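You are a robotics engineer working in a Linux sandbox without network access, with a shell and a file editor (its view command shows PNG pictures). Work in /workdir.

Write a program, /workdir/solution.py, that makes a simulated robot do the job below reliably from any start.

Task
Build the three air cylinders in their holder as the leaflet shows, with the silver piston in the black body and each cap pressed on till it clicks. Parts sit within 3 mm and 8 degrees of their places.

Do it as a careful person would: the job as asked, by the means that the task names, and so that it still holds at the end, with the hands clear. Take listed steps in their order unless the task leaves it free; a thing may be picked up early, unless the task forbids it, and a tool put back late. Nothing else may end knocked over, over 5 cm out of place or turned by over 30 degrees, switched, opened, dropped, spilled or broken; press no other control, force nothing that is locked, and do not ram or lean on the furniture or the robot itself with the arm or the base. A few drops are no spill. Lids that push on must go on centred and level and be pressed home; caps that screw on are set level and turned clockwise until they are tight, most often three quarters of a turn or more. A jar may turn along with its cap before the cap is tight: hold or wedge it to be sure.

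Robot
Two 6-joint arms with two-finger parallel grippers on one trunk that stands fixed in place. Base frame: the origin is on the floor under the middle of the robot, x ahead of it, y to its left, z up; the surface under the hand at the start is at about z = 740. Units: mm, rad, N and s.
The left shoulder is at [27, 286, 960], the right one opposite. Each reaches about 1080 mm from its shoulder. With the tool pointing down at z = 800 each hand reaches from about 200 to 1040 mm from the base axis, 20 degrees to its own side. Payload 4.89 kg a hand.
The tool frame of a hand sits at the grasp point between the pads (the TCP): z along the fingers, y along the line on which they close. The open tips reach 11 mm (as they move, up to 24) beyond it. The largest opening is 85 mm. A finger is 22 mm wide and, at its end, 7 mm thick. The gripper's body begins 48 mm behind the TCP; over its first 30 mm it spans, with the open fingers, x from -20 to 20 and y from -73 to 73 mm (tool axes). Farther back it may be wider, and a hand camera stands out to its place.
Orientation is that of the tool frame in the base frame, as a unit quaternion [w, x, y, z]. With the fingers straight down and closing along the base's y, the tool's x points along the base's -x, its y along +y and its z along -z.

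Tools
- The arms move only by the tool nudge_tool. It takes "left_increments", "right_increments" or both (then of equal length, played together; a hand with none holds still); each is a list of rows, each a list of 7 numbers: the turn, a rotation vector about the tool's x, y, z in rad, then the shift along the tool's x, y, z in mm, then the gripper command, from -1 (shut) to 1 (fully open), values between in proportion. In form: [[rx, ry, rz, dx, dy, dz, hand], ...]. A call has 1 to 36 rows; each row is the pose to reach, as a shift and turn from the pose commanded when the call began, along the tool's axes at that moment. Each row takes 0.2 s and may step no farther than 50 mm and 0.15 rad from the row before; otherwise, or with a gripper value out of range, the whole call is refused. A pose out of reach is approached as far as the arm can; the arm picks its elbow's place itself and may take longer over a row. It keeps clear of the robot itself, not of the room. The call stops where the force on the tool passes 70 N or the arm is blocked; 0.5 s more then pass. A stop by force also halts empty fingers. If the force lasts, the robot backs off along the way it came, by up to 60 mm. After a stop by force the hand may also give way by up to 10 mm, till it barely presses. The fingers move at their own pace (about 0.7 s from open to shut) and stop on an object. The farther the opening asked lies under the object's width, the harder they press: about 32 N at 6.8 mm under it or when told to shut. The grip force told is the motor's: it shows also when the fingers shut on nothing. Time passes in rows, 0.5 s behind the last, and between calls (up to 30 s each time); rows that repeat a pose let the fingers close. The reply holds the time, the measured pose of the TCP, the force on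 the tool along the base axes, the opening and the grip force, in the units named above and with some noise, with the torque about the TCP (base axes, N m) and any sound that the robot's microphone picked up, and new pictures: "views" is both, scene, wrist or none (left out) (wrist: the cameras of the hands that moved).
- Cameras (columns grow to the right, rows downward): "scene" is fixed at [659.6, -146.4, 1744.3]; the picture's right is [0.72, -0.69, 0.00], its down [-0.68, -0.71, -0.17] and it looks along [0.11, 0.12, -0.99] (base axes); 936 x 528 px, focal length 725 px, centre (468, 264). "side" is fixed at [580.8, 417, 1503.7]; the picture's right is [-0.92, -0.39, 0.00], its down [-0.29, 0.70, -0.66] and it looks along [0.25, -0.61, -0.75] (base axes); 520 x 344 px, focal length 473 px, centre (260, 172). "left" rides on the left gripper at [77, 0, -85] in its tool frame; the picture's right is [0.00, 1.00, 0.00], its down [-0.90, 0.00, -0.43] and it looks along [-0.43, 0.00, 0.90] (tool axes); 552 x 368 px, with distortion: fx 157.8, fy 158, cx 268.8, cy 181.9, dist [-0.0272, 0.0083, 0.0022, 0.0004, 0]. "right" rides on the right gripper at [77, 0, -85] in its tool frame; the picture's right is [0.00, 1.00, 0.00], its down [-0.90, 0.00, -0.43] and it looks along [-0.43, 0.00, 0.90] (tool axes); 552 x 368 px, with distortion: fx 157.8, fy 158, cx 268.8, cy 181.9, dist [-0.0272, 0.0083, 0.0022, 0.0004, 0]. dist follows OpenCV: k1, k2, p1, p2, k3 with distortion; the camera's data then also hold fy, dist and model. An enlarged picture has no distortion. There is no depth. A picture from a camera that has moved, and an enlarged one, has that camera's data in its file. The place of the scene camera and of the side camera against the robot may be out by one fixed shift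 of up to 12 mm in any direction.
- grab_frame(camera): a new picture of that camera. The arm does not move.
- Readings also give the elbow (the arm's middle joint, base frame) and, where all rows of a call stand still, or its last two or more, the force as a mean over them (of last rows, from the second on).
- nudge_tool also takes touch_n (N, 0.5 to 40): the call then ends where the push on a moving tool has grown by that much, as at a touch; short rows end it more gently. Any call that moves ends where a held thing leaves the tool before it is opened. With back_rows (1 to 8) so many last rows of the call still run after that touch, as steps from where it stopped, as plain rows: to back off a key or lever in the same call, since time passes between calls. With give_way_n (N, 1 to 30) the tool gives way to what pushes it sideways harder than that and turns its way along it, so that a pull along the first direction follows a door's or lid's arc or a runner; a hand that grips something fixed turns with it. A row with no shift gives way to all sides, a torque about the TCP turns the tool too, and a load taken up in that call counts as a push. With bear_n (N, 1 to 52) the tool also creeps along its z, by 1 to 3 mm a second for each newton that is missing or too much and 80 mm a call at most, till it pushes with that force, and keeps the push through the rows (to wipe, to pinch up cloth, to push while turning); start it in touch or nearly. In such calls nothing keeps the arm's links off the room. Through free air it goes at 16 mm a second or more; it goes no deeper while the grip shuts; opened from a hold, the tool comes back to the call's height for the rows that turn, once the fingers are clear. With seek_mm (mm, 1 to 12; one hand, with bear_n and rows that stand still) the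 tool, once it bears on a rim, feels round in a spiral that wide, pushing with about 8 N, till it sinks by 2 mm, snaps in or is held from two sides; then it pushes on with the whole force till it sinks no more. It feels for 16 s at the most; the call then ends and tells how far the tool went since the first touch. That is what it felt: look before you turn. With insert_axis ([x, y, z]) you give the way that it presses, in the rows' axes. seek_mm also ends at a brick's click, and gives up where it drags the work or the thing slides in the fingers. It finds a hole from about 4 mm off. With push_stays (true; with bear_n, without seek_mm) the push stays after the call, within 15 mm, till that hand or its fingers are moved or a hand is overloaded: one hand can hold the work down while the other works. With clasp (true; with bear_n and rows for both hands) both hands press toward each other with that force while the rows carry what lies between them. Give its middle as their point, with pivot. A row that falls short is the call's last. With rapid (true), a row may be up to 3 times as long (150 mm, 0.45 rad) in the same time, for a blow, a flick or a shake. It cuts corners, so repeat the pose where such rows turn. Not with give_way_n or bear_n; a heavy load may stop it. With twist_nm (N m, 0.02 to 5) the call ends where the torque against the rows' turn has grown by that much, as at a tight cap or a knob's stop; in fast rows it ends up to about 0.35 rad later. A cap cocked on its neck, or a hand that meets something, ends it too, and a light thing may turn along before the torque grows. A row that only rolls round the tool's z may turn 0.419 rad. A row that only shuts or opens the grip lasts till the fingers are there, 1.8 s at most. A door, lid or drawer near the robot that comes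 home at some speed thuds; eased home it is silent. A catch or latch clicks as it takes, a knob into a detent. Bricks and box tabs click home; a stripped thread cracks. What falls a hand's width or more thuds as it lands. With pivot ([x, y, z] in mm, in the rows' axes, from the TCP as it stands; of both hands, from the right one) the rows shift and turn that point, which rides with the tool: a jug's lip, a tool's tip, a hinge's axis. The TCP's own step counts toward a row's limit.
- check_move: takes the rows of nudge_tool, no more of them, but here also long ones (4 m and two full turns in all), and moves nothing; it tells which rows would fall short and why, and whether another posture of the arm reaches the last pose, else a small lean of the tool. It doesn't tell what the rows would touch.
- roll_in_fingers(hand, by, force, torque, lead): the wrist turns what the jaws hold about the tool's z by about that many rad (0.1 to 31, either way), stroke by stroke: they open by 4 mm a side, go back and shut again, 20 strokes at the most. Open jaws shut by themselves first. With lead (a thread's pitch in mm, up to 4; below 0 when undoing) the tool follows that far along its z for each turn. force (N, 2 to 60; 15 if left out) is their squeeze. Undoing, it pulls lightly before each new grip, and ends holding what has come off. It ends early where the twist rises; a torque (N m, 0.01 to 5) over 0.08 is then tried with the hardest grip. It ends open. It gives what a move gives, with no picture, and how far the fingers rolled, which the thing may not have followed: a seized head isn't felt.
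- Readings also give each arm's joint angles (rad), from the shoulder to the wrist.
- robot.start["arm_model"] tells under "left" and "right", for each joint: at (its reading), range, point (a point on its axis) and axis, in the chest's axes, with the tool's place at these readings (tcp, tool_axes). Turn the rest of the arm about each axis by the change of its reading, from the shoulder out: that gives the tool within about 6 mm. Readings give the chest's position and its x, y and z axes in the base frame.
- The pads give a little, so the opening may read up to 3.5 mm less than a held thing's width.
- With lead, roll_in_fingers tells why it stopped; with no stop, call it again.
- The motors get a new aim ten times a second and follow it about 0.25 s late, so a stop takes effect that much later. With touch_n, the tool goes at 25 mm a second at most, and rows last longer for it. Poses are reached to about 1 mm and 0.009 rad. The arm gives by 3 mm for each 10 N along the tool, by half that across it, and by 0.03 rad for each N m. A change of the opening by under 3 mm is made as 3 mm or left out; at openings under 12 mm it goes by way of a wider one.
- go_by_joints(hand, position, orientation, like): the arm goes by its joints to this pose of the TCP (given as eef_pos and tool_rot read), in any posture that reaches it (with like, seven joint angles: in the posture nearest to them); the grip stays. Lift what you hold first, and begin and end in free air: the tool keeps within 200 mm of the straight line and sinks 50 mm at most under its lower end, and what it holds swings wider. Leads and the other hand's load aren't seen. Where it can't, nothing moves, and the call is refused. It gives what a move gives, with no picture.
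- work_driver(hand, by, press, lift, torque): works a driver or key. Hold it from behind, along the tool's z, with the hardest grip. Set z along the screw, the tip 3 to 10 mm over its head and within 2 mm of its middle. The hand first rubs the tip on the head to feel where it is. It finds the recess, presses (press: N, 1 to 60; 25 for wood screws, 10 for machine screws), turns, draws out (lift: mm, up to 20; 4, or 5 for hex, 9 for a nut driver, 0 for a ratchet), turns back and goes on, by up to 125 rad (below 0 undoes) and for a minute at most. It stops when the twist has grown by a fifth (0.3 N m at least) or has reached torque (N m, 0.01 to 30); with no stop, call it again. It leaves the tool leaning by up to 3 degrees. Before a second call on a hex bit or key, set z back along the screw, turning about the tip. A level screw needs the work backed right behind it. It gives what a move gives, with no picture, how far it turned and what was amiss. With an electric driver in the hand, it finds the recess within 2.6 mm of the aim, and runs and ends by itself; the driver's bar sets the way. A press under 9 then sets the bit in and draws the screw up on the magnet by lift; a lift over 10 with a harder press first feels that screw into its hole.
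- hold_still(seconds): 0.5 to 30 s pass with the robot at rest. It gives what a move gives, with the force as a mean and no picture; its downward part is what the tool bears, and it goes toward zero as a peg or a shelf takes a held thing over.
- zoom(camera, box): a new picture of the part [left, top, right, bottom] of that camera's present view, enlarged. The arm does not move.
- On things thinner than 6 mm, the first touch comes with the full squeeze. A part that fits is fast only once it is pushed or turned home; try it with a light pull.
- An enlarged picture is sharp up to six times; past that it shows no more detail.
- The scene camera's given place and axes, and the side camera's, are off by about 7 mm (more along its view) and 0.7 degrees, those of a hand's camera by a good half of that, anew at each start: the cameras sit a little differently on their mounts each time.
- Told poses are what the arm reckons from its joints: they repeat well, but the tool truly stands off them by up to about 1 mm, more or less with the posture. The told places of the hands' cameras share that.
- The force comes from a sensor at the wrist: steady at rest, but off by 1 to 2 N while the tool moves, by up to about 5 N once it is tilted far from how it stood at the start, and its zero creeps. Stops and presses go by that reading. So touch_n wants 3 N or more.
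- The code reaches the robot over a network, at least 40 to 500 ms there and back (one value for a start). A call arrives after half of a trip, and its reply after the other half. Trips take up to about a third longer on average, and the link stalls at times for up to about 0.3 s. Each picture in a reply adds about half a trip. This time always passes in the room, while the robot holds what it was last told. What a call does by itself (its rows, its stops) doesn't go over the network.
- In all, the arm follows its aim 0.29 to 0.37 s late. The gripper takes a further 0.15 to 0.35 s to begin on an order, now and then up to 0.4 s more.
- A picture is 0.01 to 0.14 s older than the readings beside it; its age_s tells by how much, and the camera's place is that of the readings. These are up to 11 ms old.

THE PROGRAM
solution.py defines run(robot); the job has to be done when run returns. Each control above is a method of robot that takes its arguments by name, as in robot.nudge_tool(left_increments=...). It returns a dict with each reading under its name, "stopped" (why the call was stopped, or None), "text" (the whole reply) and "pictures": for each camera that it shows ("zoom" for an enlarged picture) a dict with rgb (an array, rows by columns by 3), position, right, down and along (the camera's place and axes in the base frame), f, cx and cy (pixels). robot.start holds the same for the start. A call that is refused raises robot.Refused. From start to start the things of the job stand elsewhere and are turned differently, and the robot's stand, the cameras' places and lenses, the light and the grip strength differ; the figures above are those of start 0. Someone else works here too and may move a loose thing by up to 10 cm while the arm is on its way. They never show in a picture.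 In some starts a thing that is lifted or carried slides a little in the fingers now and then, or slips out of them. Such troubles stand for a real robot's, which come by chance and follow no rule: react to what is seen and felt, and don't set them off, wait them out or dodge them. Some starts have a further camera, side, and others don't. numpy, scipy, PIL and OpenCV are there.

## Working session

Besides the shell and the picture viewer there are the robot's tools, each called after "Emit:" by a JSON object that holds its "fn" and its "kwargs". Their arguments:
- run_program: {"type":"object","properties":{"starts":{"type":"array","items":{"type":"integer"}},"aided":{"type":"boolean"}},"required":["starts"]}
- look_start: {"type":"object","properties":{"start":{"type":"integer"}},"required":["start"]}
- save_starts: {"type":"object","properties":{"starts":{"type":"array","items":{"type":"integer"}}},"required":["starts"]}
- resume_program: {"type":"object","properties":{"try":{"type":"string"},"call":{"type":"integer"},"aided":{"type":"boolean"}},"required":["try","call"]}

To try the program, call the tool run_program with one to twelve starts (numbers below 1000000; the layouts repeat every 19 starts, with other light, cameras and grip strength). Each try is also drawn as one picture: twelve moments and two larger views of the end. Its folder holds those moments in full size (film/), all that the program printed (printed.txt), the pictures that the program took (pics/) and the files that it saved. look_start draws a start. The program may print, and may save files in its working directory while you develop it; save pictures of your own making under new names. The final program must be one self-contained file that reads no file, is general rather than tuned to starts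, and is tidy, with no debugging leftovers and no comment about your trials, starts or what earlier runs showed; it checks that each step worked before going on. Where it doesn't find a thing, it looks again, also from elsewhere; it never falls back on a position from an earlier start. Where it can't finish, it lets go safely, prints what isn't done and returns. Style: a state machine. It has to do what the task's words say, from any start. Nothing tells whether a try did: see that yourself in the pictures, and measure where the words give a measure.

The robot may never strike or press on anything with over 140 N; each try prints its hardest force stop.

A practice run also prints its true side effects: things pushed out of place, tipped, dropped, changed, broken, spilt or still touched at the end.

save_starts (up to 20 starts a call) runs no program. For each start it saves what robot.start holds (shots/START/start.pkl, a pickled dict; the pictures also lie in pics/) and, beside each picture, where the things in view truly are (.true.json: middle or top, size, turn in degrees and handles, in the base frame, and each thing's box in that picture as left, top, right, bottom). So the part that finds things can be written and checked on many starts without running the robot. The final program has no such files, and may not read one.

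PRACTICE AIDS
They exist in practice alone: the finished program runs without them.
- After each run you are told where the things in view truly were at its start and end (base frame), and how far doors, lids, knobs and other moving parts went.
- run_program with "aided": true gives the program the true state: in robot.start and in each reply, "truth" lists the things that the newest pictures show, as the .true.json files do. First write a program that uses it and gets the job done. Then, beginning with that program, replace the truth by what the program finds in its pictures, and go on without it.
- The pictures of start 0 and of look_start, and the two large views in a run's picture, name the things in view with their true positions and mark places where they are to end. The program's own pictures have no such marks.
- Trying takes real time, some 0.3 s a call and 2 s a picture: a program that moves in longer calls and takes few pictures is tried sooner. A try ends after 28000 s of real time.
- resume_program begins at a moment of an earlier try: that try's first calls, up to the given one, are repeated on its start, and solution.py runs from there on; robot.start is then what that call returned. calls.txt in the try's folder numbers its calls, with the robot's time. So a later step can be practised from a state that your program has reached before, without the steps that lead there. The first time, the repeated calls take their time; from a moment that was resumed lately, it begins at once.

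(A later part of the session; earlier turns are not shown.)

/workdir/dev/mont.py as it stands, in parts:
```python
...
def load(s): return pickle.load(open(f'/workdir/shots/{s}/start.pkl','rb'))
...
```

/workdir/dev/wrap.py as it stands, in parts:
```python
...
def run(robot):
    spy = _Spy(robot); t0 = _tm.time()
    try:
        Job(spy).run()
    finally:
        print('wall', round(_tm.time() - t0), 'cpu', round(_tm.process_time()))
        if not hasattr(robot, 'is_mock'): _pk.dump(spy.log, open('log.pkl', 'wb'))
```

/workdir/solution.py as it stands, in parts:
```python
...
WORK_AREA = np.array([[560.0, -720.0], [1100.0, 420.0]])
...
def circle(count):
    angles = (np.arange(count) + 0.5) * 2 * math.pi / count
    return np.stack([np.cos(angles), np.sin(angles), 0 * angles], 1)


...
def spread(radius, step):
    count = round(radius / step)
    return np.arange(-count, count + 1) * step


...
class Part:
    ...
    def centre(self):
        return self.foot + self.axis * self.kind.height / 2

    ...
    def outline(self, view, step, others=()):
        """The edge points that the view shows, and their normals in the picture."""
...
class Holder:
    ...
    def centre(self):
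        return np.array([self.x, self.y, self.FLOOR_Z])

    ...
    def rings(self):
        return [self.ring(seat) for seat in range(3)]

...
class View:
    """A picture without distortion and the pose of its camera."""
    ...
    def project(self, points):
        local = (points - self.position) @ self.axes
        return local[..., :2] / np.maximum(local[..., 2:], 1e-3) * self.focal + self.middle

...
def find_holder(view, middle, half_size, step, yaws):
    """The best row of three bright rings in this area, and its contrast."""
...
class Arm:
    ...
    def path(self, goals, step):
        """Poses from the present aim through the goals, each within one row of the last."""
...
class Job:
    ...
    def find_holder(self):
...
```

View /workdir/runs/005_start20/film.png

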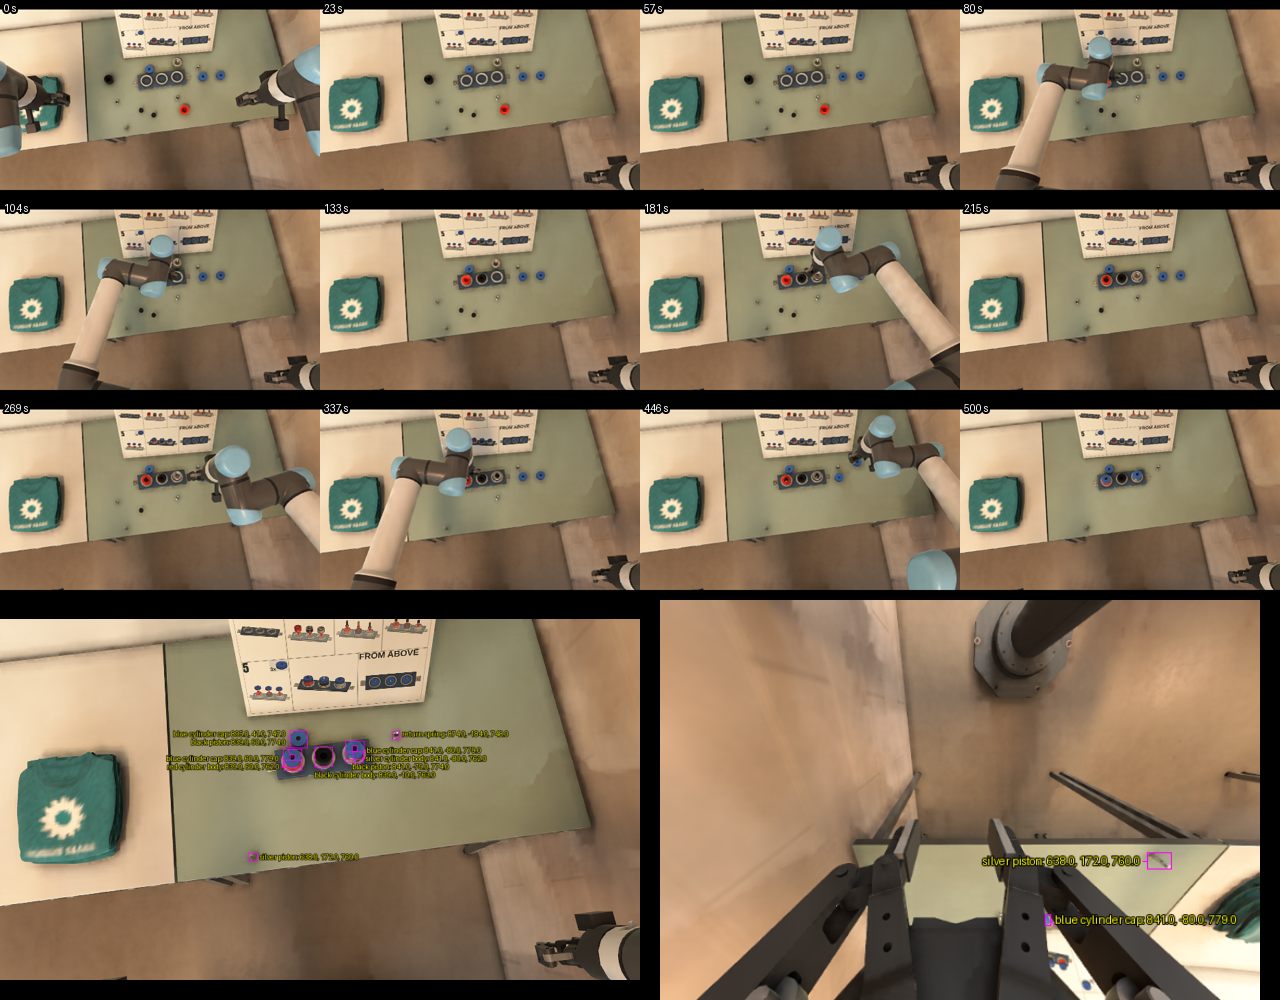

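```bash
cd /workdir; cat > dev/tr.sh <<'E'
#!/bin/sh
# tr.sh RUN -> compact trace
grep -v "joints allow a turn about the tool's z of: \[[-0-9., ]*\]\"\]$" /workdir/runs/$1/printed.txt | sed -E 's/"(left|right) joints allow[^"]*", //; s/; the commanded pose is now the measured one//' | cut -c1-${2:-170}
E
chmod +x dev/tr.sh; dev/tr.sh 005_start21 | head -75
```

```text
    4 #1 red body0 find_holder 
   40 #4 red body0 calibrate [([0.3, 2.4, -4.6], [840.7, -59.7]), ([1.8, 4.7, 3.6], [839.5, -60.1])]
   44 #25 red body0 survey cca:0.97 rbo:0.97 bbo:0.93 cca:0.91 cca:0.89 sbo:0.78 ssp:0.97 bpi:0.85 bpi:0.82 ssp:0.91 spi:0.85 ssp:0.78
   70 #39 red body0 locate left lean 0.00 yaw -0.32 cost 0 [735. 194.] 0.79
   72 #41 red body0 pick gap 52.4
Setback in pick: the red body is no longer where it was
   74 #43 red body0 recover 
   77 #44 red body0 survey cca:0.98 bbo:0.92 cca:0.91 cca:0.91 rbo:0.90 sbo:0.78 bpi:0.86 ssp:0.96 ssp:0.90 spi:0.83 bpi:0.70 ssp:0.78
  102 #58 red body0 locate left lean 0.00 yaw -0.30 cost 0 [793. 194.] 0.94
  110 #60 red body0 pick gap 40.0
  113 #64 red body0 align slid [-0.15  0.66  0.62] tilt -0.0 score 0.97
  121 #66 red body0 insert off [ 0.51 -0.08] z 749.8
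  124 #71 red body0 verify [([0.5, 0.2], 0.99)]
  127 #72 black body1 locate left lean 0.05 yaw -0.27 cost 3 [928. 178.] 0.92
  135 #74 black body1 pick gap 39.6
  139 #78 black body1 align slid [-0.15  0.78 -0.05] tilt -0.0 score 0.95
  150 #80 black body1 insert off [0.52 0.28] z 749.6
  153 #87 black body1 verify [([-0.0, 0.5], 0.99)]
  162 #88 silver body2 locate right lean 0.00 yaw 0.07 cost 0 [ 834. -366.] 0.91
  170 #91 silver body2 pick gap 39.6
  173 #95 silver body2 align slid [-0.33  0.2   0.15] tilt 0.0 score 0.93
  184 #97 silver body2 insert off [ 0.08 -0.08] z 749.9
  188 #104 silver body2 verify [([-0.3, 0.0], 0.97)]
  191 #105 black piston0 locate right lean 0.00 yaw 0.72 cost 0 [648.  92.] 0.97
  199 #107 black piston0 pick gap 9.9
  202 #111 black piston0 align slid [-0.04  0.57  0.22] tilt -0.1 score 0.94
  214 #113 black piston0 insert off [0.34 0.3 ] z 753.5
  217 #120 black piston0 verify [([0.6, 0.1], 0.96), ([0.7, 0.1], 0.82)]
  226 #121 silver piston1 locate left lean 0.10 yaw -0.34 cost 6 [932. 108.] 0.87
  234 #124 silver piston1 pick gap 9.9
  237 #128 silver piston1 align slid [0.02 0.73 0.08] tilt -0.0 score 0.90
  246 #130 silver piston1 insert off [0.72 0.26] z 754.0
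  249 #135 silver piston1 verify [([0.1, 0.5], 0.96), ([0.6, 0.8], 0.88)]
  257 #136 black piston2 locate right lean 0.00 yaw 0.26 cost 0 [ 779. -230.] 0.94
  264 #139 black piston2 pick gap 9.9
      #143 ['stopped in row 7 (right hand): the held thing left the tool']
  267 #143 black piston2 align slid [0. 0. 0.] tilt 0.0 score 0.96
Setback in align: stopped in row 7 (right hand): the held thing left the tool
  271 #144 black piston2 recover 
  274 #147 black piston2 survey cca:0.98 cca:0.92 cca:0.90 ssp:0.97 ssp:0.87 ssp:0.76
  355 #161 black piston2 search cca:0.93 ssp:0.95 cca:0.33 ssp:0.58 cca:0.90 spi:0.32 ssp:0.31 ssp:0.67
  355 #192 black piston2 skip 
  359 #192 spring0 locate right lean 0.00 yaw 0.16 cost 0 [ 914. -282.] 0.94
  366 #194 spring0 pick gap 14.7
  370 #198 spring0 align slid [ 0.16 -0.01  0.2 ] tilt -0.0 score 1.09
  379 #200 spring0 insert off [-0.78  0.3 ] z 767.9
  382 #205 spring0 verify [([0.2, 0.7], 0.97), ([0.0, 0.8], 0.7), ([0.2, 0.2], 1.08)]
  391 #206 spring1 locate left lean 0.05 yaw -0.31 cost 3 [862. 162.] 0.72
  399 #209 spring1 pick gap 14.7
      #213 ['stopped in row 7 (left hand): the held thing left the tool']
  401 #213 spring1 align slid [0. 0. 0.] tilt 0.0 score 0.94
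Setback in align: stopped in row 7 (left hand): the held thing left the tool
  405 #214 spring1 recover 
  409 #217 spring1 survey cca:0.98 cca:0.91 cca:0.90 ssp:0.81 ssp:0.77
  431 #231 spring1 locate right lean 0.00 yaw 0.40 cost 0 [ 652. -170.] 1.06
  438 #233 spring1 pick gap 14.7
  441 #237 spring1 align slid [0.02 0.22 0.06] tilt 0.0 score 1.02
  453 #239 spring1 insert off [-0.52  0.12] z 768.3
  456 #245 spring1 verify [([0.2, 0.6], 0.92), ([0.6, 1.1], 0.81), ([0.2, 0.8], 1.07)]
  459 #246 cap0 locate right lean 0.00 yaw 0.34 cost 0 [ 772. -171.] 0.77
  466 #248 cap0 pick gap 40.0
  469 #252 cap0 align slid [-0.3   0.68  0.73] tilt 0.1 score 0.93
  480 #254 cap0 insert off [-0.63  0.06] z 771.6
      #259 ['heard: snap']
  483 #259 cap0 press off [1.2  0.32] z 769.1
  487 #262 cap0 verify [([0.8, 0.8], 0.96), ([-0.0, 0.8], 0.82), ([0.2, 0.2], 1.08), ([0.5, 0.8], 0.97)]
  489 #263 cap1 locate right lean 0.00 yaw 0.57 cost 0 [754.  29.] 0.77
  497 #265 cap1 pick gap 40.0
  500 #269 cap1 align slid [-0.65  0.51  0.35] tilt 0.1 score 0.94
  508 #271 cap1 insert off [ 0.42 -0.16] z 771.7
      #274 ['heard: snap']
  510 #274 cap1 press off [ 1.02 -0.24] z 768.8
  514 #277 cap1 verify [([0.8, 0.5], 0.94), ([0.7, 0.8], 0.93), ([0.2, 0.8], 1.07), ([0.5, 0.5], 0.96)]
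  520 #278  finish 
Not done: black piston of the right cylinder.
```

```bash
cd /workdir; dev/tr.sh 005_start24 | head -120
```

```text
    5 #1 red body0 find_holder 
   36 #4 red body0 calibrate [([-4.0, 2.5, 4.9], [840.0, -159.1]), ([0.4, -0.8, -10.9], [840.0, -159.5])]
   41 #25 red body0 survey cca:0.96 bbo:0.93 sbo:0.88 rbo:0.85 cca:0.75 cca:0.74 bpi:0.95 spi:0.90 bpi:0.82 ssp:0.79 ssp:0.73 ssp:0.67
   64 #41 red body0 locate right lean 0.00 yaw 0.39 cost 0 [ 762. -132.] 0.85
  126 #43 red body0 search ssp:0.31 cca:0.94 bbo:0.88 bpi:0.85 ssp:0.88 spi:0.82 cca:0.83 rbo:0.58 ssp:0.79 bpi:0.88 ssp:0.87 sbo:0.83 ssp:0.46 cca:0.84
  126 #75 red body0 skip 
  132 #75 black body1 locate right lean 0.00 yaw 0.59 cost 0 [809.  87.] 0.75
  140 #77 black body1 pick gap 39.5
  143 #81 black body1 align slid [-0.28  0.28  0.23] tilt -0.0 score 0.91
  151 #83 black body1 insert off [0.16 0.24] z 749.2
  154 #88 black body1 verify [([-0.5, 0.3], 0.93)]
  156 #89 silver body2 locate right lean 0.00 yaw 0.03 cost 0 [ 910. -396.] 0.83
  163 #91 silver body2 pick gap 40.0
  166 #95 silver body2 align slid [ 0.66 -0.11  0.47] tilt -0.1 score 0.89
  173 #97 silver body2 insert off [0.7  0.63] z 749.2
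  176 #102 silver body2 verify [([-0.2, 0.5], 0.93)]
  185 #103 silver piston1 locate left lean 0.30 yaw -0.36 cost 18 [892. 106.] 0.88
  192 #106 silver piston1 pick gap 10.0
  195 #110 silver piston1 align slid [-0.21 -0.13 -0.12] tilt -0.0 score 0.87
  203 #112 silver piston1 insert off [0.15 0.02] z 754.1
  206 #117 silver piston1 verify [([-0.3, 0.5], 0.92), ([-0.5, 0.9], 0.85)]
  214 #118 black piston2 locate right lean 0.00 yaw 0.07 cost 0 [ 687. -378.] 0.95
  220 #121 black piston2 pick gap 10.0
  224 #125 black piston2 align slid [-0.32  0.31  0.11] tilt -0.2 score 0.97
  231 #127 black piston2 insert off [0.16 0.46] z 753.5
  234 #132 black piston2 verify [([-0.3, 0.7], 0.9), ([-0.6, 0.9], 0.79)]
  237 #133 spring1 locate right lean 0.00 yaw 0.18 cost 0 [ 775. -289.] 0.75
  243 #135 spring1 pick gap 14.5
  245 #139 spring1 align slid [0.1  0.15 0.15] tilt -0.0 score 0.87
  253 #141 spring1 insert off [-0.24  0.17] z 768.1
  256 #146 spring1 verify [([-0.2, 0.7], 0.93), ([-0.2, 1.3], 0.82), ([-0.2, 0.8], 1.11)]
  258 #147 spring2 locate right lean 0.00 yaw 0.19 cost 1 [782. -73.] 0.58
  264 #149 spring2 pick gap 14.8
  267 #153 spring2 align slid [0.21 0.04 0.28] tilt -0.0 score 0.98
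  275 #155 spring2 insert off [0.54 0.16] z 768.4
  278 #160 spring2 verify [([-0.1, -0.4], 0.89), ([-0.6, 1.2], 0.3), ([-0.8, 0.5], 0.72)]
  281 #161 cap1 locate right lean 0.00 yaw 0.53 cost 0 [668. -60.] 0.93
  287 #163 cap1 pick gap 39.2
  290 #167 cap1 align slid [-0.09  0.45  0.57] tilt 0.1 score 0.93
  298 #169 cap1 insert off [-0.13 -0.07] z 771.4
      #172 ['heard: snap']
  300 #172 cap1 press off [1.62 0.2 ] z 767.4
  304 #175 cap1 verify [([-0.1, 1.0], 0.93), ([-0.6, 1.5], 0.91), ([-0.2, 0.8], 1.11), ([-0.4, 1.0], 0.94)]
  306 #176 cap2 locate right lean 0.00 yaw -0.13 cost 1 [813.  10.] 0.88
  312 #178 cap2 pick gap 39.5
  316 #182 cap2 align slid [-0.58  0.42  0.28] tilt 0.1 score 0.94
      #187 ['the right tool went since the first touch: [-1.0, -2.8, -12.3]', 'stopped in row 8 (right hand): it sank and bears again, or is held from two sides']
  331 #184 cap2 insert off [-0.74 -3.77] z 773.7
      #193 ['heard: snap']
  344 #188 cap2 press 
  348 #196 cap2 verify [([-0.1, -0.4], 0.89), ([-0.6, 1.2], 0.3), ([-0.8, 0.5], 0.72)]
Setback in verify: the cap is not seen in its place
  350 #197 cap2 recover 
  353 #198 cap2 survey cca:0.96 rbo:0.88 ssp:0.79 bpi:0.66 ssp:0.30
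  371 #214 cap2 locate right lean 0.25 yaw -0.07 cost 15 [1019. -483.] 0.96
  379 #216 cap2 pick gap 40.0
  383 #220 cap2 align slid [-0.42  0.38 -0.07] tilt 0.1 score 0.96
      #225 ['the right tool went since the first touch: [-0.9, 1.8, -1.1]']
  407 #222 cap2 insert off [-0.64  1.28] z 785.2
  408 #226 cap2 align slid [ 0.07 -0.42  0.18] tilt 0.0 score 0.96
      #231 ['the right tool went since the first touch: [-1.8, 0.6, -0.1]']
  432 #228 cap2 insert off [-1.84  0.93] z 785.0
  433 #232 cap2 align slid [-0.01  0.03 -0.15] tilt -0.0 score 0.95
      #239 ['the right tool went since the first touch: [-1.7, -1.0, -0.1]']
  459 #234 cap2 insert off [-1.62 -0.65] z 785.0
Setback in insert: the cap does not go in
  469 #240 cap2 recover 
  472 #245 cap2 survey cca:0.97 rbo:0.88 bpi:0.82 ssp:0.80
  489 #261 cap2 locate right lean 0.00 yaw 0.37 cost 0 [ 678. -178.] 0.91
  495 #263 cap2 pick gap 40.0
  498 #267 cap2 align slid [-0.46 -0.08  0.44] tilt 0.1 score 0.94
      #272 ['the right tool went since the first touch: [2.2, 1.5, 0.0]']
  521 #269 cap2 insert off [2.37 1.74] z 785.2
  522 #273 cap2 align slid [-0.17  0.31  0.4 ] tilt 0.1 score 0.91
      #278 ['the right tool went since the first touch: [2.3, 1.7, 0.0]']
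  546 #275 cap2 insert off [2.84 1.68] z 784.7
  547 #279 cap2 align slid [-0.18  0.03 -0.06] tilt 0.0 score 0.92
      #285 ['the right tool went since the first touch: [1.9, 1.5, 0.0]']
  572 #281 cap2 insert off [2.46 1.69] z 784.8
Setback in insert: the cap does not go in
  582 #286 cap2 recover 
  585 #291 cap2 survey cca:0.96 rbo:0.88 ssp:0.79 bpi:0.67 ssp:0.31
  602 #307 cap2 locate right lean 0.00 yaw 0.37 cost 0 [ 680. -180.] 0.90
  608 #309 cap2 pick gap 40.0
  611 #313 cap2 align slid [-0.28  0.17  0.56] tilt 0.1 score 0.94
      #320 ['the right tool went since the first touch: [2.1, 1.6, 0.0]']
  637 #315 cap2 insert off [2.34 1.62] z 785.4
  638 #321 cap2 align slid [-0.05  0.35  0.41] tilt 0.0 score 0.91
      #326 ['the right tool went since the first touch: [2.7, 1.3, 0.0]']
  662 #323 cap2 insert off [2.99 2.01] z 784.9
  664 #327 cap2 align slid [ 0.   -0.4  -0.03] tilt 0.0 score 0.91
      #334 ['the right tool went since the first touch: [0.2, 2.2, -0.1]']
  690 #329 cap2 insert off [1.03 2.47] z 784.7
Setback in insert: the cap does not go in
  700 #335 cap2 recover 
  702 #340 cap2 survey cca:0.93 rbo:0.87 ssp:0.81 bpi:0.67 ssp:0.30
  720 #356 cap2 locate right lean 0.00 yaw 0.37 cost 0 [ 679. -179.] 0.93
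  725 #358 cap2 pick gap 40.0
  728 #362 cap2 align slid [-0.56  0.02  0.35] tilt 0.1 score 0.96
      #369 ['the right tool went since the first touch: [-2.0, 0.1, -0.1]']
  754 #364 cap2 insert off [-1.57  0.71] z 785.2
  756 #370 cap2 align slid [-0.34  0.27 -0.13] tilt 0.0 score 0.92
      #376 ['the right tool went since the first touch: [-0.5, 1.8, 0.0]']
  780 #372 cap2 insert off [-0.52  1.89] z 785.1
  782 #377 cap2 align slid [0.22 0.1  0.36] tilt 0.0 score 0.91
      #383 ['the right tool went since the first touch: [-0.5, 2.0, -0.1]']
  806 #379 cap2 insert off [-0.54  2.37] z 784.7
Setback in insert: the cap does not go in
  816 #384 cap2 recover 
  819 #389 cap2 survey cca:0.96 rbo:0.88 ssp:0.79 bpi:0.66 ssp:0.30
  838 #405 cap2 locate right lean 0.00 yaw 0.37 cost 0 [ 678. -178.] 0.71
  844 #407 cap2 pick gap 40.0
  847 #411 cap2 align slid [-0.31  0.25  0.43] tilt 0.1 score 0.92
      #418 ['the right tool went since the first touch: [0.5, 1.8, 0.0]']
  873 #413 cap2 insert off [0.64 2.38] z 785.0
  874 #419 cap2 align slid [-0.06 -0.11  0.13] tilt 0.1 score 0.92
      #426 ['the right tool went since the first touch: [2.3, 1.6, 0.0]']
  900 #421 cap2 insert off [2.44 1.42] z 784.7
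  902 #427 cap2 align slid [-0.2   0.04 -0.03] tilt 0.0 score 0.93
      #432 ['the right tool went since the first touch: [2.3, 1.4, -0.1]']
```

```bash
cd /workdir; for s in 22 23 26 27; do echo == $s; dev/tr.sh 005_start$s | grep -E "Setback|stopped|survey|search|first touch|calibrate" | cut -c1-170; done; ls -la runs/005_start2*/log.pkl; head -12 runs/005_start25/calls.txt | cut -c1-200
```

```text
== 22
   34 #4 red body0 calibrate [([2.9, 2.4, 2.8], [839.2, -110.4]), ([-1.5, -1.7, -2.8], [840.0, -110.3])]
   38 #25 red body0 survey rbo:0.99 bbo:0.95 cca:0.84 cca:0.84 sbo:0.79 cca:0.77 ssp:1.01 bpi:0.86 bpi:0.82 ssp:0.91 ssp:0.84 spi:0.62 spi:0.34 ssp:0.32 spi:0.31
== 23
   35 #4 red body0 calibrate [([-0.4, 0.1, -7.6], [839.4, -61.0]), ([-2.0, 0.2, -2.7], [840.4, -60.9])]
   39 #25 red body0 survey cca:0.89 cca:0.86 bbo:0.76 rbo:0.75 cca:0.67 bpi:0.88 sbo:0.65 ssp:0.92 ssp:0.91 bpi:0.80 spi:0.84 ssp:0.83 spi:0.34 spi:0.33 ssp:0.31
      #163 ['the right tool went since the first touch: [-2.4, -0.2, -1.2]']
== 26
   34 #4 red body0 calibrate [([1.2, -4.8, -5.0], [840.3, -9.7]), ([-0.4, 1.3, -1.5], [839.8, -10.2])]
   39 #25 red body0 survey rbo:0.97 cca:0.97 cca:0.95 bbo:0.94 sbo:0.80 cca:0.77 bpi:0.89 bpi:0.83 ssp:0.91 spi:0.86 ssp:0.84 ssp:0.75 spi:0.38 spi:0.37
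  276 #160 spring2 survey cca:0.95 cca:0.86 cca:0.78 ssp:0.87 spi:0.41 spi:0.40
Setback in pick: the cap is no longer where it was
  361 #211 cap1 survey cca:0.95 cca:0.95 spi:0.52 spi:0.36 spi:0.32
== 27
   41 #4 red body0 calibrate [([0.1, 5.2, 3.6], [839.3, -160.6]), ([-1.5, 1.1, -4.0], [840.0, -160.4])]
   46 #25 red body0 survey rbo:0.93 bbo:0.85 cca:0.76 sbo:0.63 bpi:0.80 cca:0.60 ssp:0.89 cca:0.60 ssp:0.85 bpi:0.75 spi:0.78 ssp:0.73 ssp:0.39 ssp:0.37 spi:0.35 ssp:0.30
Setback in pick: the spring is no longer where it was
  244 #128 spring0 survey cca:0.84 cca:0.72 cca:0.60 ssp:0.85 ssp:0.76 ssp:0.72 ssp:0.43 spi:0.31 ssp:0.31 ssp:0.31
1 2.4 s nudge_tool
2 4.6 s nudge_tool
3 4.8 s grab_frame
4 10.4 s nudge_tool
5 10.5 s zoom
6 13.0 s nudge_tool
7 13.2 s zoom
8 14.9 s nudge_tool
9 15.1 s zoom
10 17.0 s nudge_tool
11 17.1 s zoom
12 19.9 s nudge_toolls: cannot access 'runs/005_start2*/log.pkl': No such file or directory
```

View /workdir/runs/005_start25/film.png

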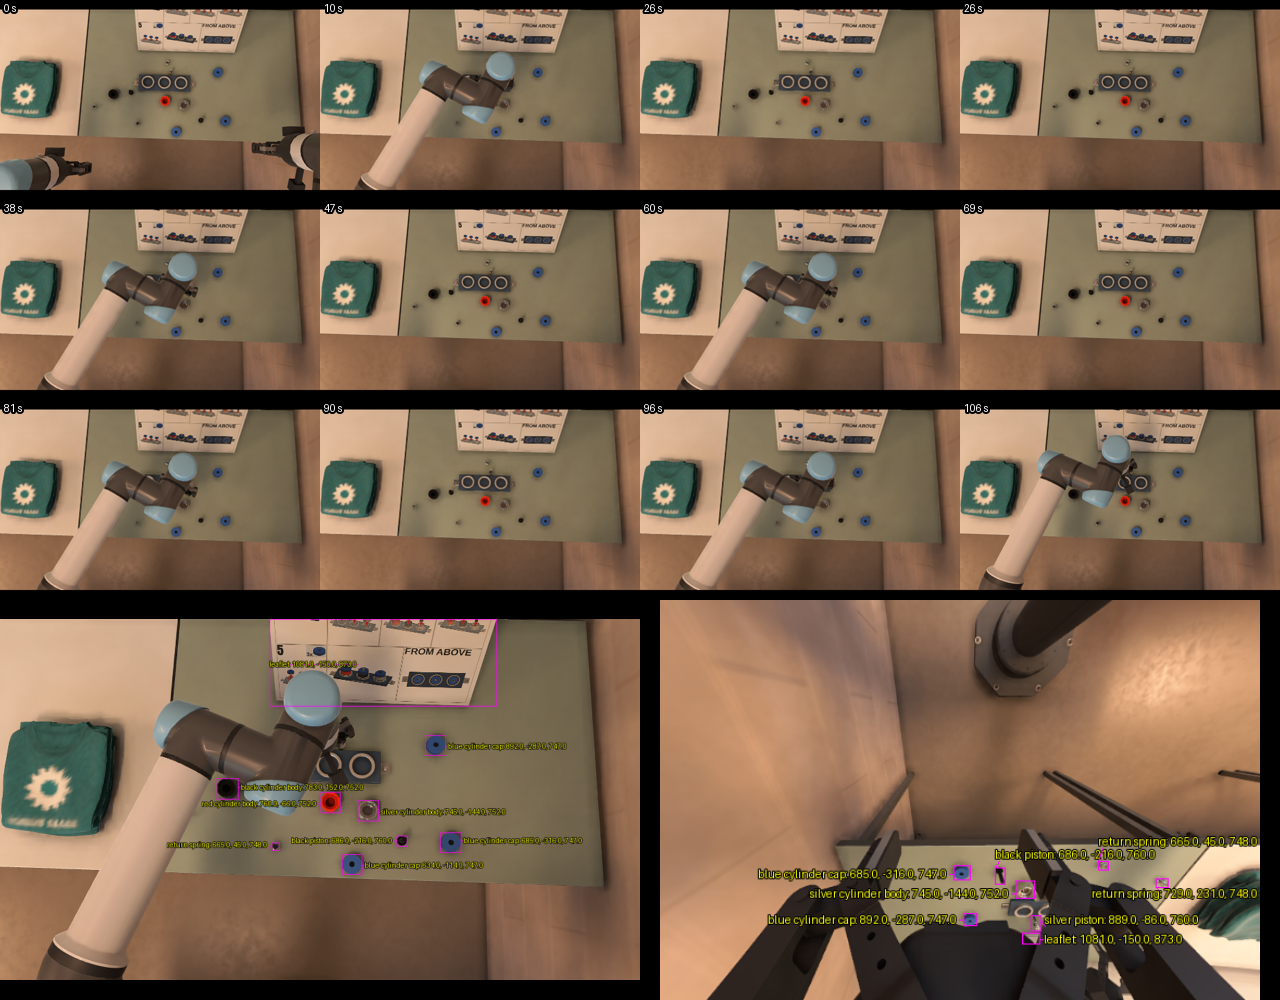

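```bash
cd /workdir; ls -la runs/005_start25 runs/005_start20 runs/004_start0 | head -50; ls runs/005_start25/pics | head; ls runs/005_start20/pics | wc -l; du -sh runs/*
```

```text
runs/004_start0:
total 58260
drwxr-xr-x  4 agent agent     4096 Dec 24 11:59 .
drwxr-xr-x 15 agent agent     4096 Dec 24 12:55 ..
-rw-r--r--  1 agent agent     4977 Jan  1  1970 calls.txt
drwxr-xr-x  2 agent agent     4096 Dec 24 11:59 film
-rw-r--r--  1 agent agent  1424392 Jan  1  1970 film.png
-rw-r--r--  1 agent agent 58175089 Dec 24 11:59 log.pkl
drwxr-xr-x  2 agent agent     4096 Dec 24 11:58 pics
-rw-r--r--  1 agent agent    12872 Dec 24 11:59 printed.txt
-rw-r--r--  1 agent agent    12524 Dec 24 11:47 solution.py

runs/005_start20:
total 1408
drwxr-xr-x  4 agent agent    4096 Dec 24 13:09 .
drwxr-xr-x 15 agent agent    4096 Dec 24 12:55 ..
-rw-r--r--  1 agent agent    5962 Jan  1  1970 calls.txt
drwxr-xr-x  2 agent agent    4096 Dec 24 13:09 film
-rw-r--r--  1 agent agent 1330250 Jan  1  1970 film.png
drwxr-xr-x  2 agent agent   12288 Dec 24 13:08 pics
-rw-r--r--  1 agent agent   17780 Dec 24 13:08 printed.txt
-rw-r--r--  1 agent agent   55901 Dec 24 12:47 solution.py

runs/005_start25:
total 1272
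drwxr-xr-x  4 agent agent    4096 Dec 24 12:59 .
drwxr-xr-x 15 agent agent    4096 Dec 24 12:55 ..
-rw-r--r--  1 agent agent    1209 Jan  1  1970 calls.txt
drwxr-xr-x  2 agent agent    4096 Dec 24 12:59 film
-rw-r--r--  1 agent agent 1215925 Jan  1  1970 film.png
drwxr-xr-x  2 agent agent    4096 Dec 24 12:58 pics
-rw-r--r--  1 agent agent    5012 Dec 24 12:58 printed.txt
-rw-r--r--  1 agent agent   55901 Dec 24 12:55 solution.py
000_left.json
000_left.png
000_right.json
000_right.png
000_scene.json
000_scene.png
000_side.json
000_side.png
003_scene.json
003_scene.png
298
8.5M	runs/002_start0
31M	runs/003_start0
87M	runs/004_start0
88M	runs/004_start1
89M	runs/004_start5
64M	runs/005_start20
53M	runs/005_start21
26M	runs/005_start22
29M	runs/005_start23
82M	runs/005_start24
16M	runs/005_start25
50M	runs/005_start26
44M	runs/005_start27
```

```bash
cd /workdir; sed -i "s/if not hasattr(robot, 'is_mock'):/if 'is_mock' not in dir(robot):/" dev/wrap.py; ls runs/005_start25/pics | tr '\n' ' ' | cut -c1-900; echo; cat runs/005_start25/pics/005_zoom.json; echo; cat runs/005_start25/pics/000_left.json; echo; dev/tr.sh 005_start25 | head -8
```

```text
000_left.json 000_left.png 000_right.json 000_right.png 000_scene.json 000_scene.png 000_side.json 000_side.png 003_scene.json 003_scene.png 006_zoom.json 006_zoom.png 008_zoom.json 008_zoom.png 010_zoom.json 010_zoom.png 013_zoom.json 013_zoom.png 015_zoom.json 015_zoom.png 019_scene.json 019_scene.png 022_zoom.json 022_zoom.png 024_zoom.json 024_zoom.png 026_zoom.json 026_zoom.png 029_zoom.json 029_zoom.png 031_zoom.json 031_zoom.png 035_scene.json 035_scene.png 038_zoom.json 038_zoom.png 040_zoom.json 040_zoom.png 042_zoom.json 042_zoom.png 045_zoom.json 045_zoom.png 047_zoom.json 047_zoom.png 051_scene.json 051_scene.png 054_zoom.json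 054_zoom.png 056_zoom.json 056_zoom.png 058_zoom.json 058_zoom.png 061_zoom.json 061_zoom.png 063_zoom.json 063_zoom.png 067_scene.json 067_scene.png 070_zoom.json 070_zoom.png 072_zoom.json 072_zoom.png 074_zoom.json 074_zoom.png 077_zoom.json 077_zoom


{"position": [444.6, 201.4, 1110.2], "right": [0.0015, 1.0, -0.0002], "down": [0.9025, -0.0012, 0.4306], "along": [0.4306, -0.0008, -0.9025], "f": 157.8, "cx": 268.8, "cy": 181.9, "fy": 158.0, "dist": [-0.0272, 0.0083, 0.0022, 0.0004, 0], "model": "radial", "age_s": 0.089}
    5 #1 red body0 find_holder 
   20 #4 red body0 calibrate [([0.9, -66.4, 2.2], [812.7, -87.0]), ([0.0, 0.0, 0.0], None)]
Setback in calibrate: the hand camera's pictures of the rings do not agree
   22 #14 red body0 recover 
   26 #15 red body0 find_holder 
   41 #17 red body0 calibrate [([-113.8, -126.1, 96.8], [786.5, -63.0]), ([0.0, 0.0, 0.0], None)]
Setback in calibrate: the hand camera's pictures of the rings do not agree
   43 #27 red body0 recover cat: runs/005_start25/pics/005_zoom.json: No such file or directory
```

```bash
cd /workdir; cat runs/005_start25/pics/006_zoom.json; echo; cat dev/sheet.py; cat > dev/pics.py <<'E'
import json, glob, os, numpy as np, cv2
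def pic(path):
    d = json.load(open(path.replace('.png', '.json')))
    d['rgb'] = cv2.imread(path)[..., ::-1].copy()
    return d
def allpics(run):
    return sorted(glob.glob('/workdir/runs/%s/pics/*.png' % run))
def sheet(imgs, name, cols=3, w=552):
    imgs = [cv2.resize(i, (w, int(w * i.shape[0] / i.shape[1])), interpolation=cv2.INTER_AREA) for i in imgs]
    h = max(i.shape[0] for i in imgs)
    rows = -(-len(imgs) // cols)
    out = np.zeros((rows * h, cols * w, 3), np.uint8)
    for k, i in enumerate(imgs):
        out[k // cols * h:k // cols * h + i.shape[0], k % cols * w:k % cols * w + w] = i
    cv2.imwrite('/workdir/out/%s.png' % name, out[..., ::-1])
E
cat > /tmp/a.py <<'E'
import sys; sys.path[:0]=['/workdir','/workdir/dev']
import solution as S, numpy as np, cv2
from pics import *
R='/workdir/runs/005_start25/pics/'
v=S.View(pic(R+'003_scene.png'))
h,c=S.find_holder(v,S.WORK_AREA.mean(0),np.ptp(S.WORK_AREA,axis=0)/2,2,S.spread(0.5,0.035)); print(h,c)
ims=[]
for n in ('006','008','010','013','015'):
    v=S.View(pic(R+n+'_zoom.png'))
    rough,c=S.find_holder(v,h.centre[:2],(75,145),1,h.yaw+S.spread(0.04,0.02)); print(rough,c)
    im=v.rgb.copy()
    for H,col in ((h,(255,0,0)),(rough,(0,255,0))):
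        for r in H.rings():
            for p in v.project(r.outline(v,1.5)[0]): cv2.circle(im,tuple(int(x) for x in p),1,col,-1)
    ims.append(im)
sheet(ims,'a')
E
python3 /tmp/a.py
```

```text
{"position": [804.8, -27.3, 922.5], "right": [0.9947, -0.1028, 0.0023], "down": [-0.0937, -0.8973, 0.4315], "along": [-0.0423, -0.4295, -0.9021], "f": 361.0, "cx": 207.1, "cy": 243.3, "age_s": 0.087}
import pickle,cv2,numpy as np,sys
def sheet(ims,cols,path,w=320,labels=None):
    h=int(w*2/3); out=[]
    for i,im in enumerate(ims):
        im=cv2.resize(np.ascontiguousarray(im[:,:,::-1]),(w,h),interpolation=cv2.INTER_AREA)
        if labels: cv2.putText(im,labels[i],(3,14),0,.45,(0,255,255),1)
        out.append(im)
    while len(out)%cols: out.append(np.zeros_like(out[0]))
    cv2.imwrite(path,np.vstack([np.hstack(out[i:i+cols]) for i in range(0,len(out),cols)]))
if __name__=='__main__':
    L=pickle.load(open(f'/workdir/runs/{sys.argv[1]}/log.pkl','rb'))
    L=[l for l in L if l.get('kind') in sys.argv[2].split(',')]
    sheet([l['pic']['rgb'] for l in L],6,'/workdir/out/'+sys.argv[3],labels=[l['tag'] for l in L])
Holder(x=np.float64(832.0), y=np.float64(-80.0), yaw=np.float64(0.0)) 1.0279117822647095
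Holder(x=np.float64(844.0), y=np.float64(-124.0), yaw=np.float64(0.0)) 0.7038934826850891
Holder(x=np.float64(838.0), y=np.float64(-54.0), yaw=np.float64(0.0)) 0.7415820956230164
Holder(x=np.float64(837.0), y=np.float64(-54.0), yaw=np.float64(0.0)) 0.9966259002685547
Holder(x=np.float64(835.0), y=np.float64(-54.0), yaw=np.float64(0.0)) 0.8872613906860352
Holder(x=np.float64(832.0), y=np.float64(-61.0), yaw=np.float64(0.0)) 1.0262986421585083
```

View /workdir/out/a.png

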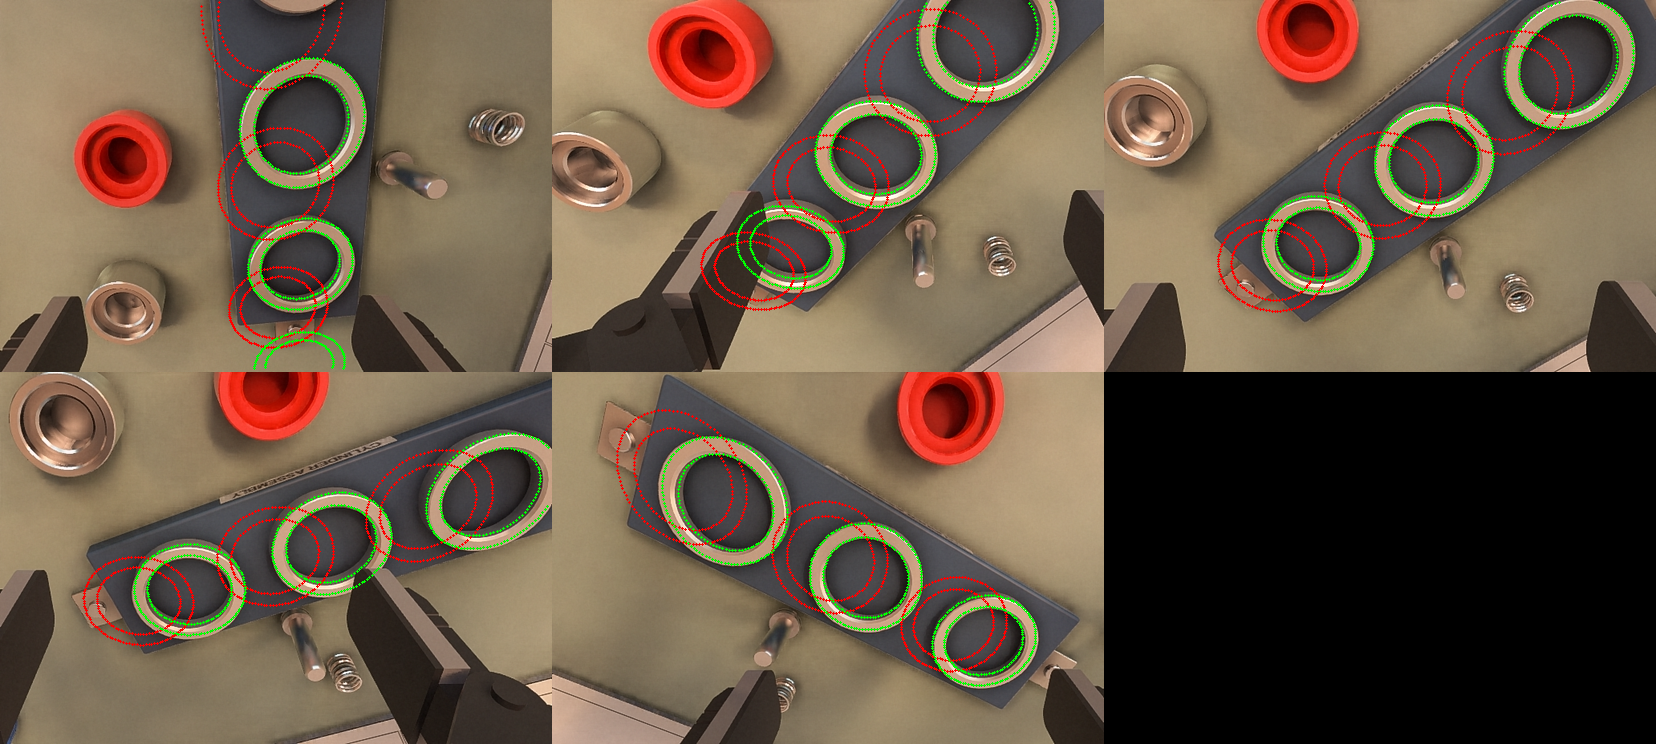

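```bash
cd /workdir; cat >> dev/pics.py <<'E'
def by_call(run):
    """call number (as in the trace) -> picture path, for runs without a log"""
    calls = [l.split() for l in open('/workdir/runs/%s/calls.txt' % run)]
    nums = [int(c[0]) for c in calls if c[3] in ('zoom', 'grab_frame')]
    ps = [p for p in allpics(run) if not os.path.basename(p).startswith('000_')]
    assert len(ps) == len(nums), (len(ps), len(nums))
    return dict(zip(nums, ps))
E
cat > /tmp/a.py <<'E'
import sys; sys.path[:0]=['/workdir','/workdir/dev']
import solution as S, numpy as np, cv2
from pics import *
ims=[]
for run,ns in (('005_start20',(128,42)),('005_start24',(42,148,160,196)),('005_start26',(159,)),('005_start23',(159,164))):
    B=by_call(run)
    for n in ns:
        k=min(B,key=lambda k:abs(k-n)); im=pic(B[k])['rgb']; cv2.putText(im,'%s %d'%(run,k),(3,14),0,.5,(255,255,0),1); ims.append(im)
sheet(ims,'a')
E
python3 /tmp/a.py
```

```text
(no output)
```

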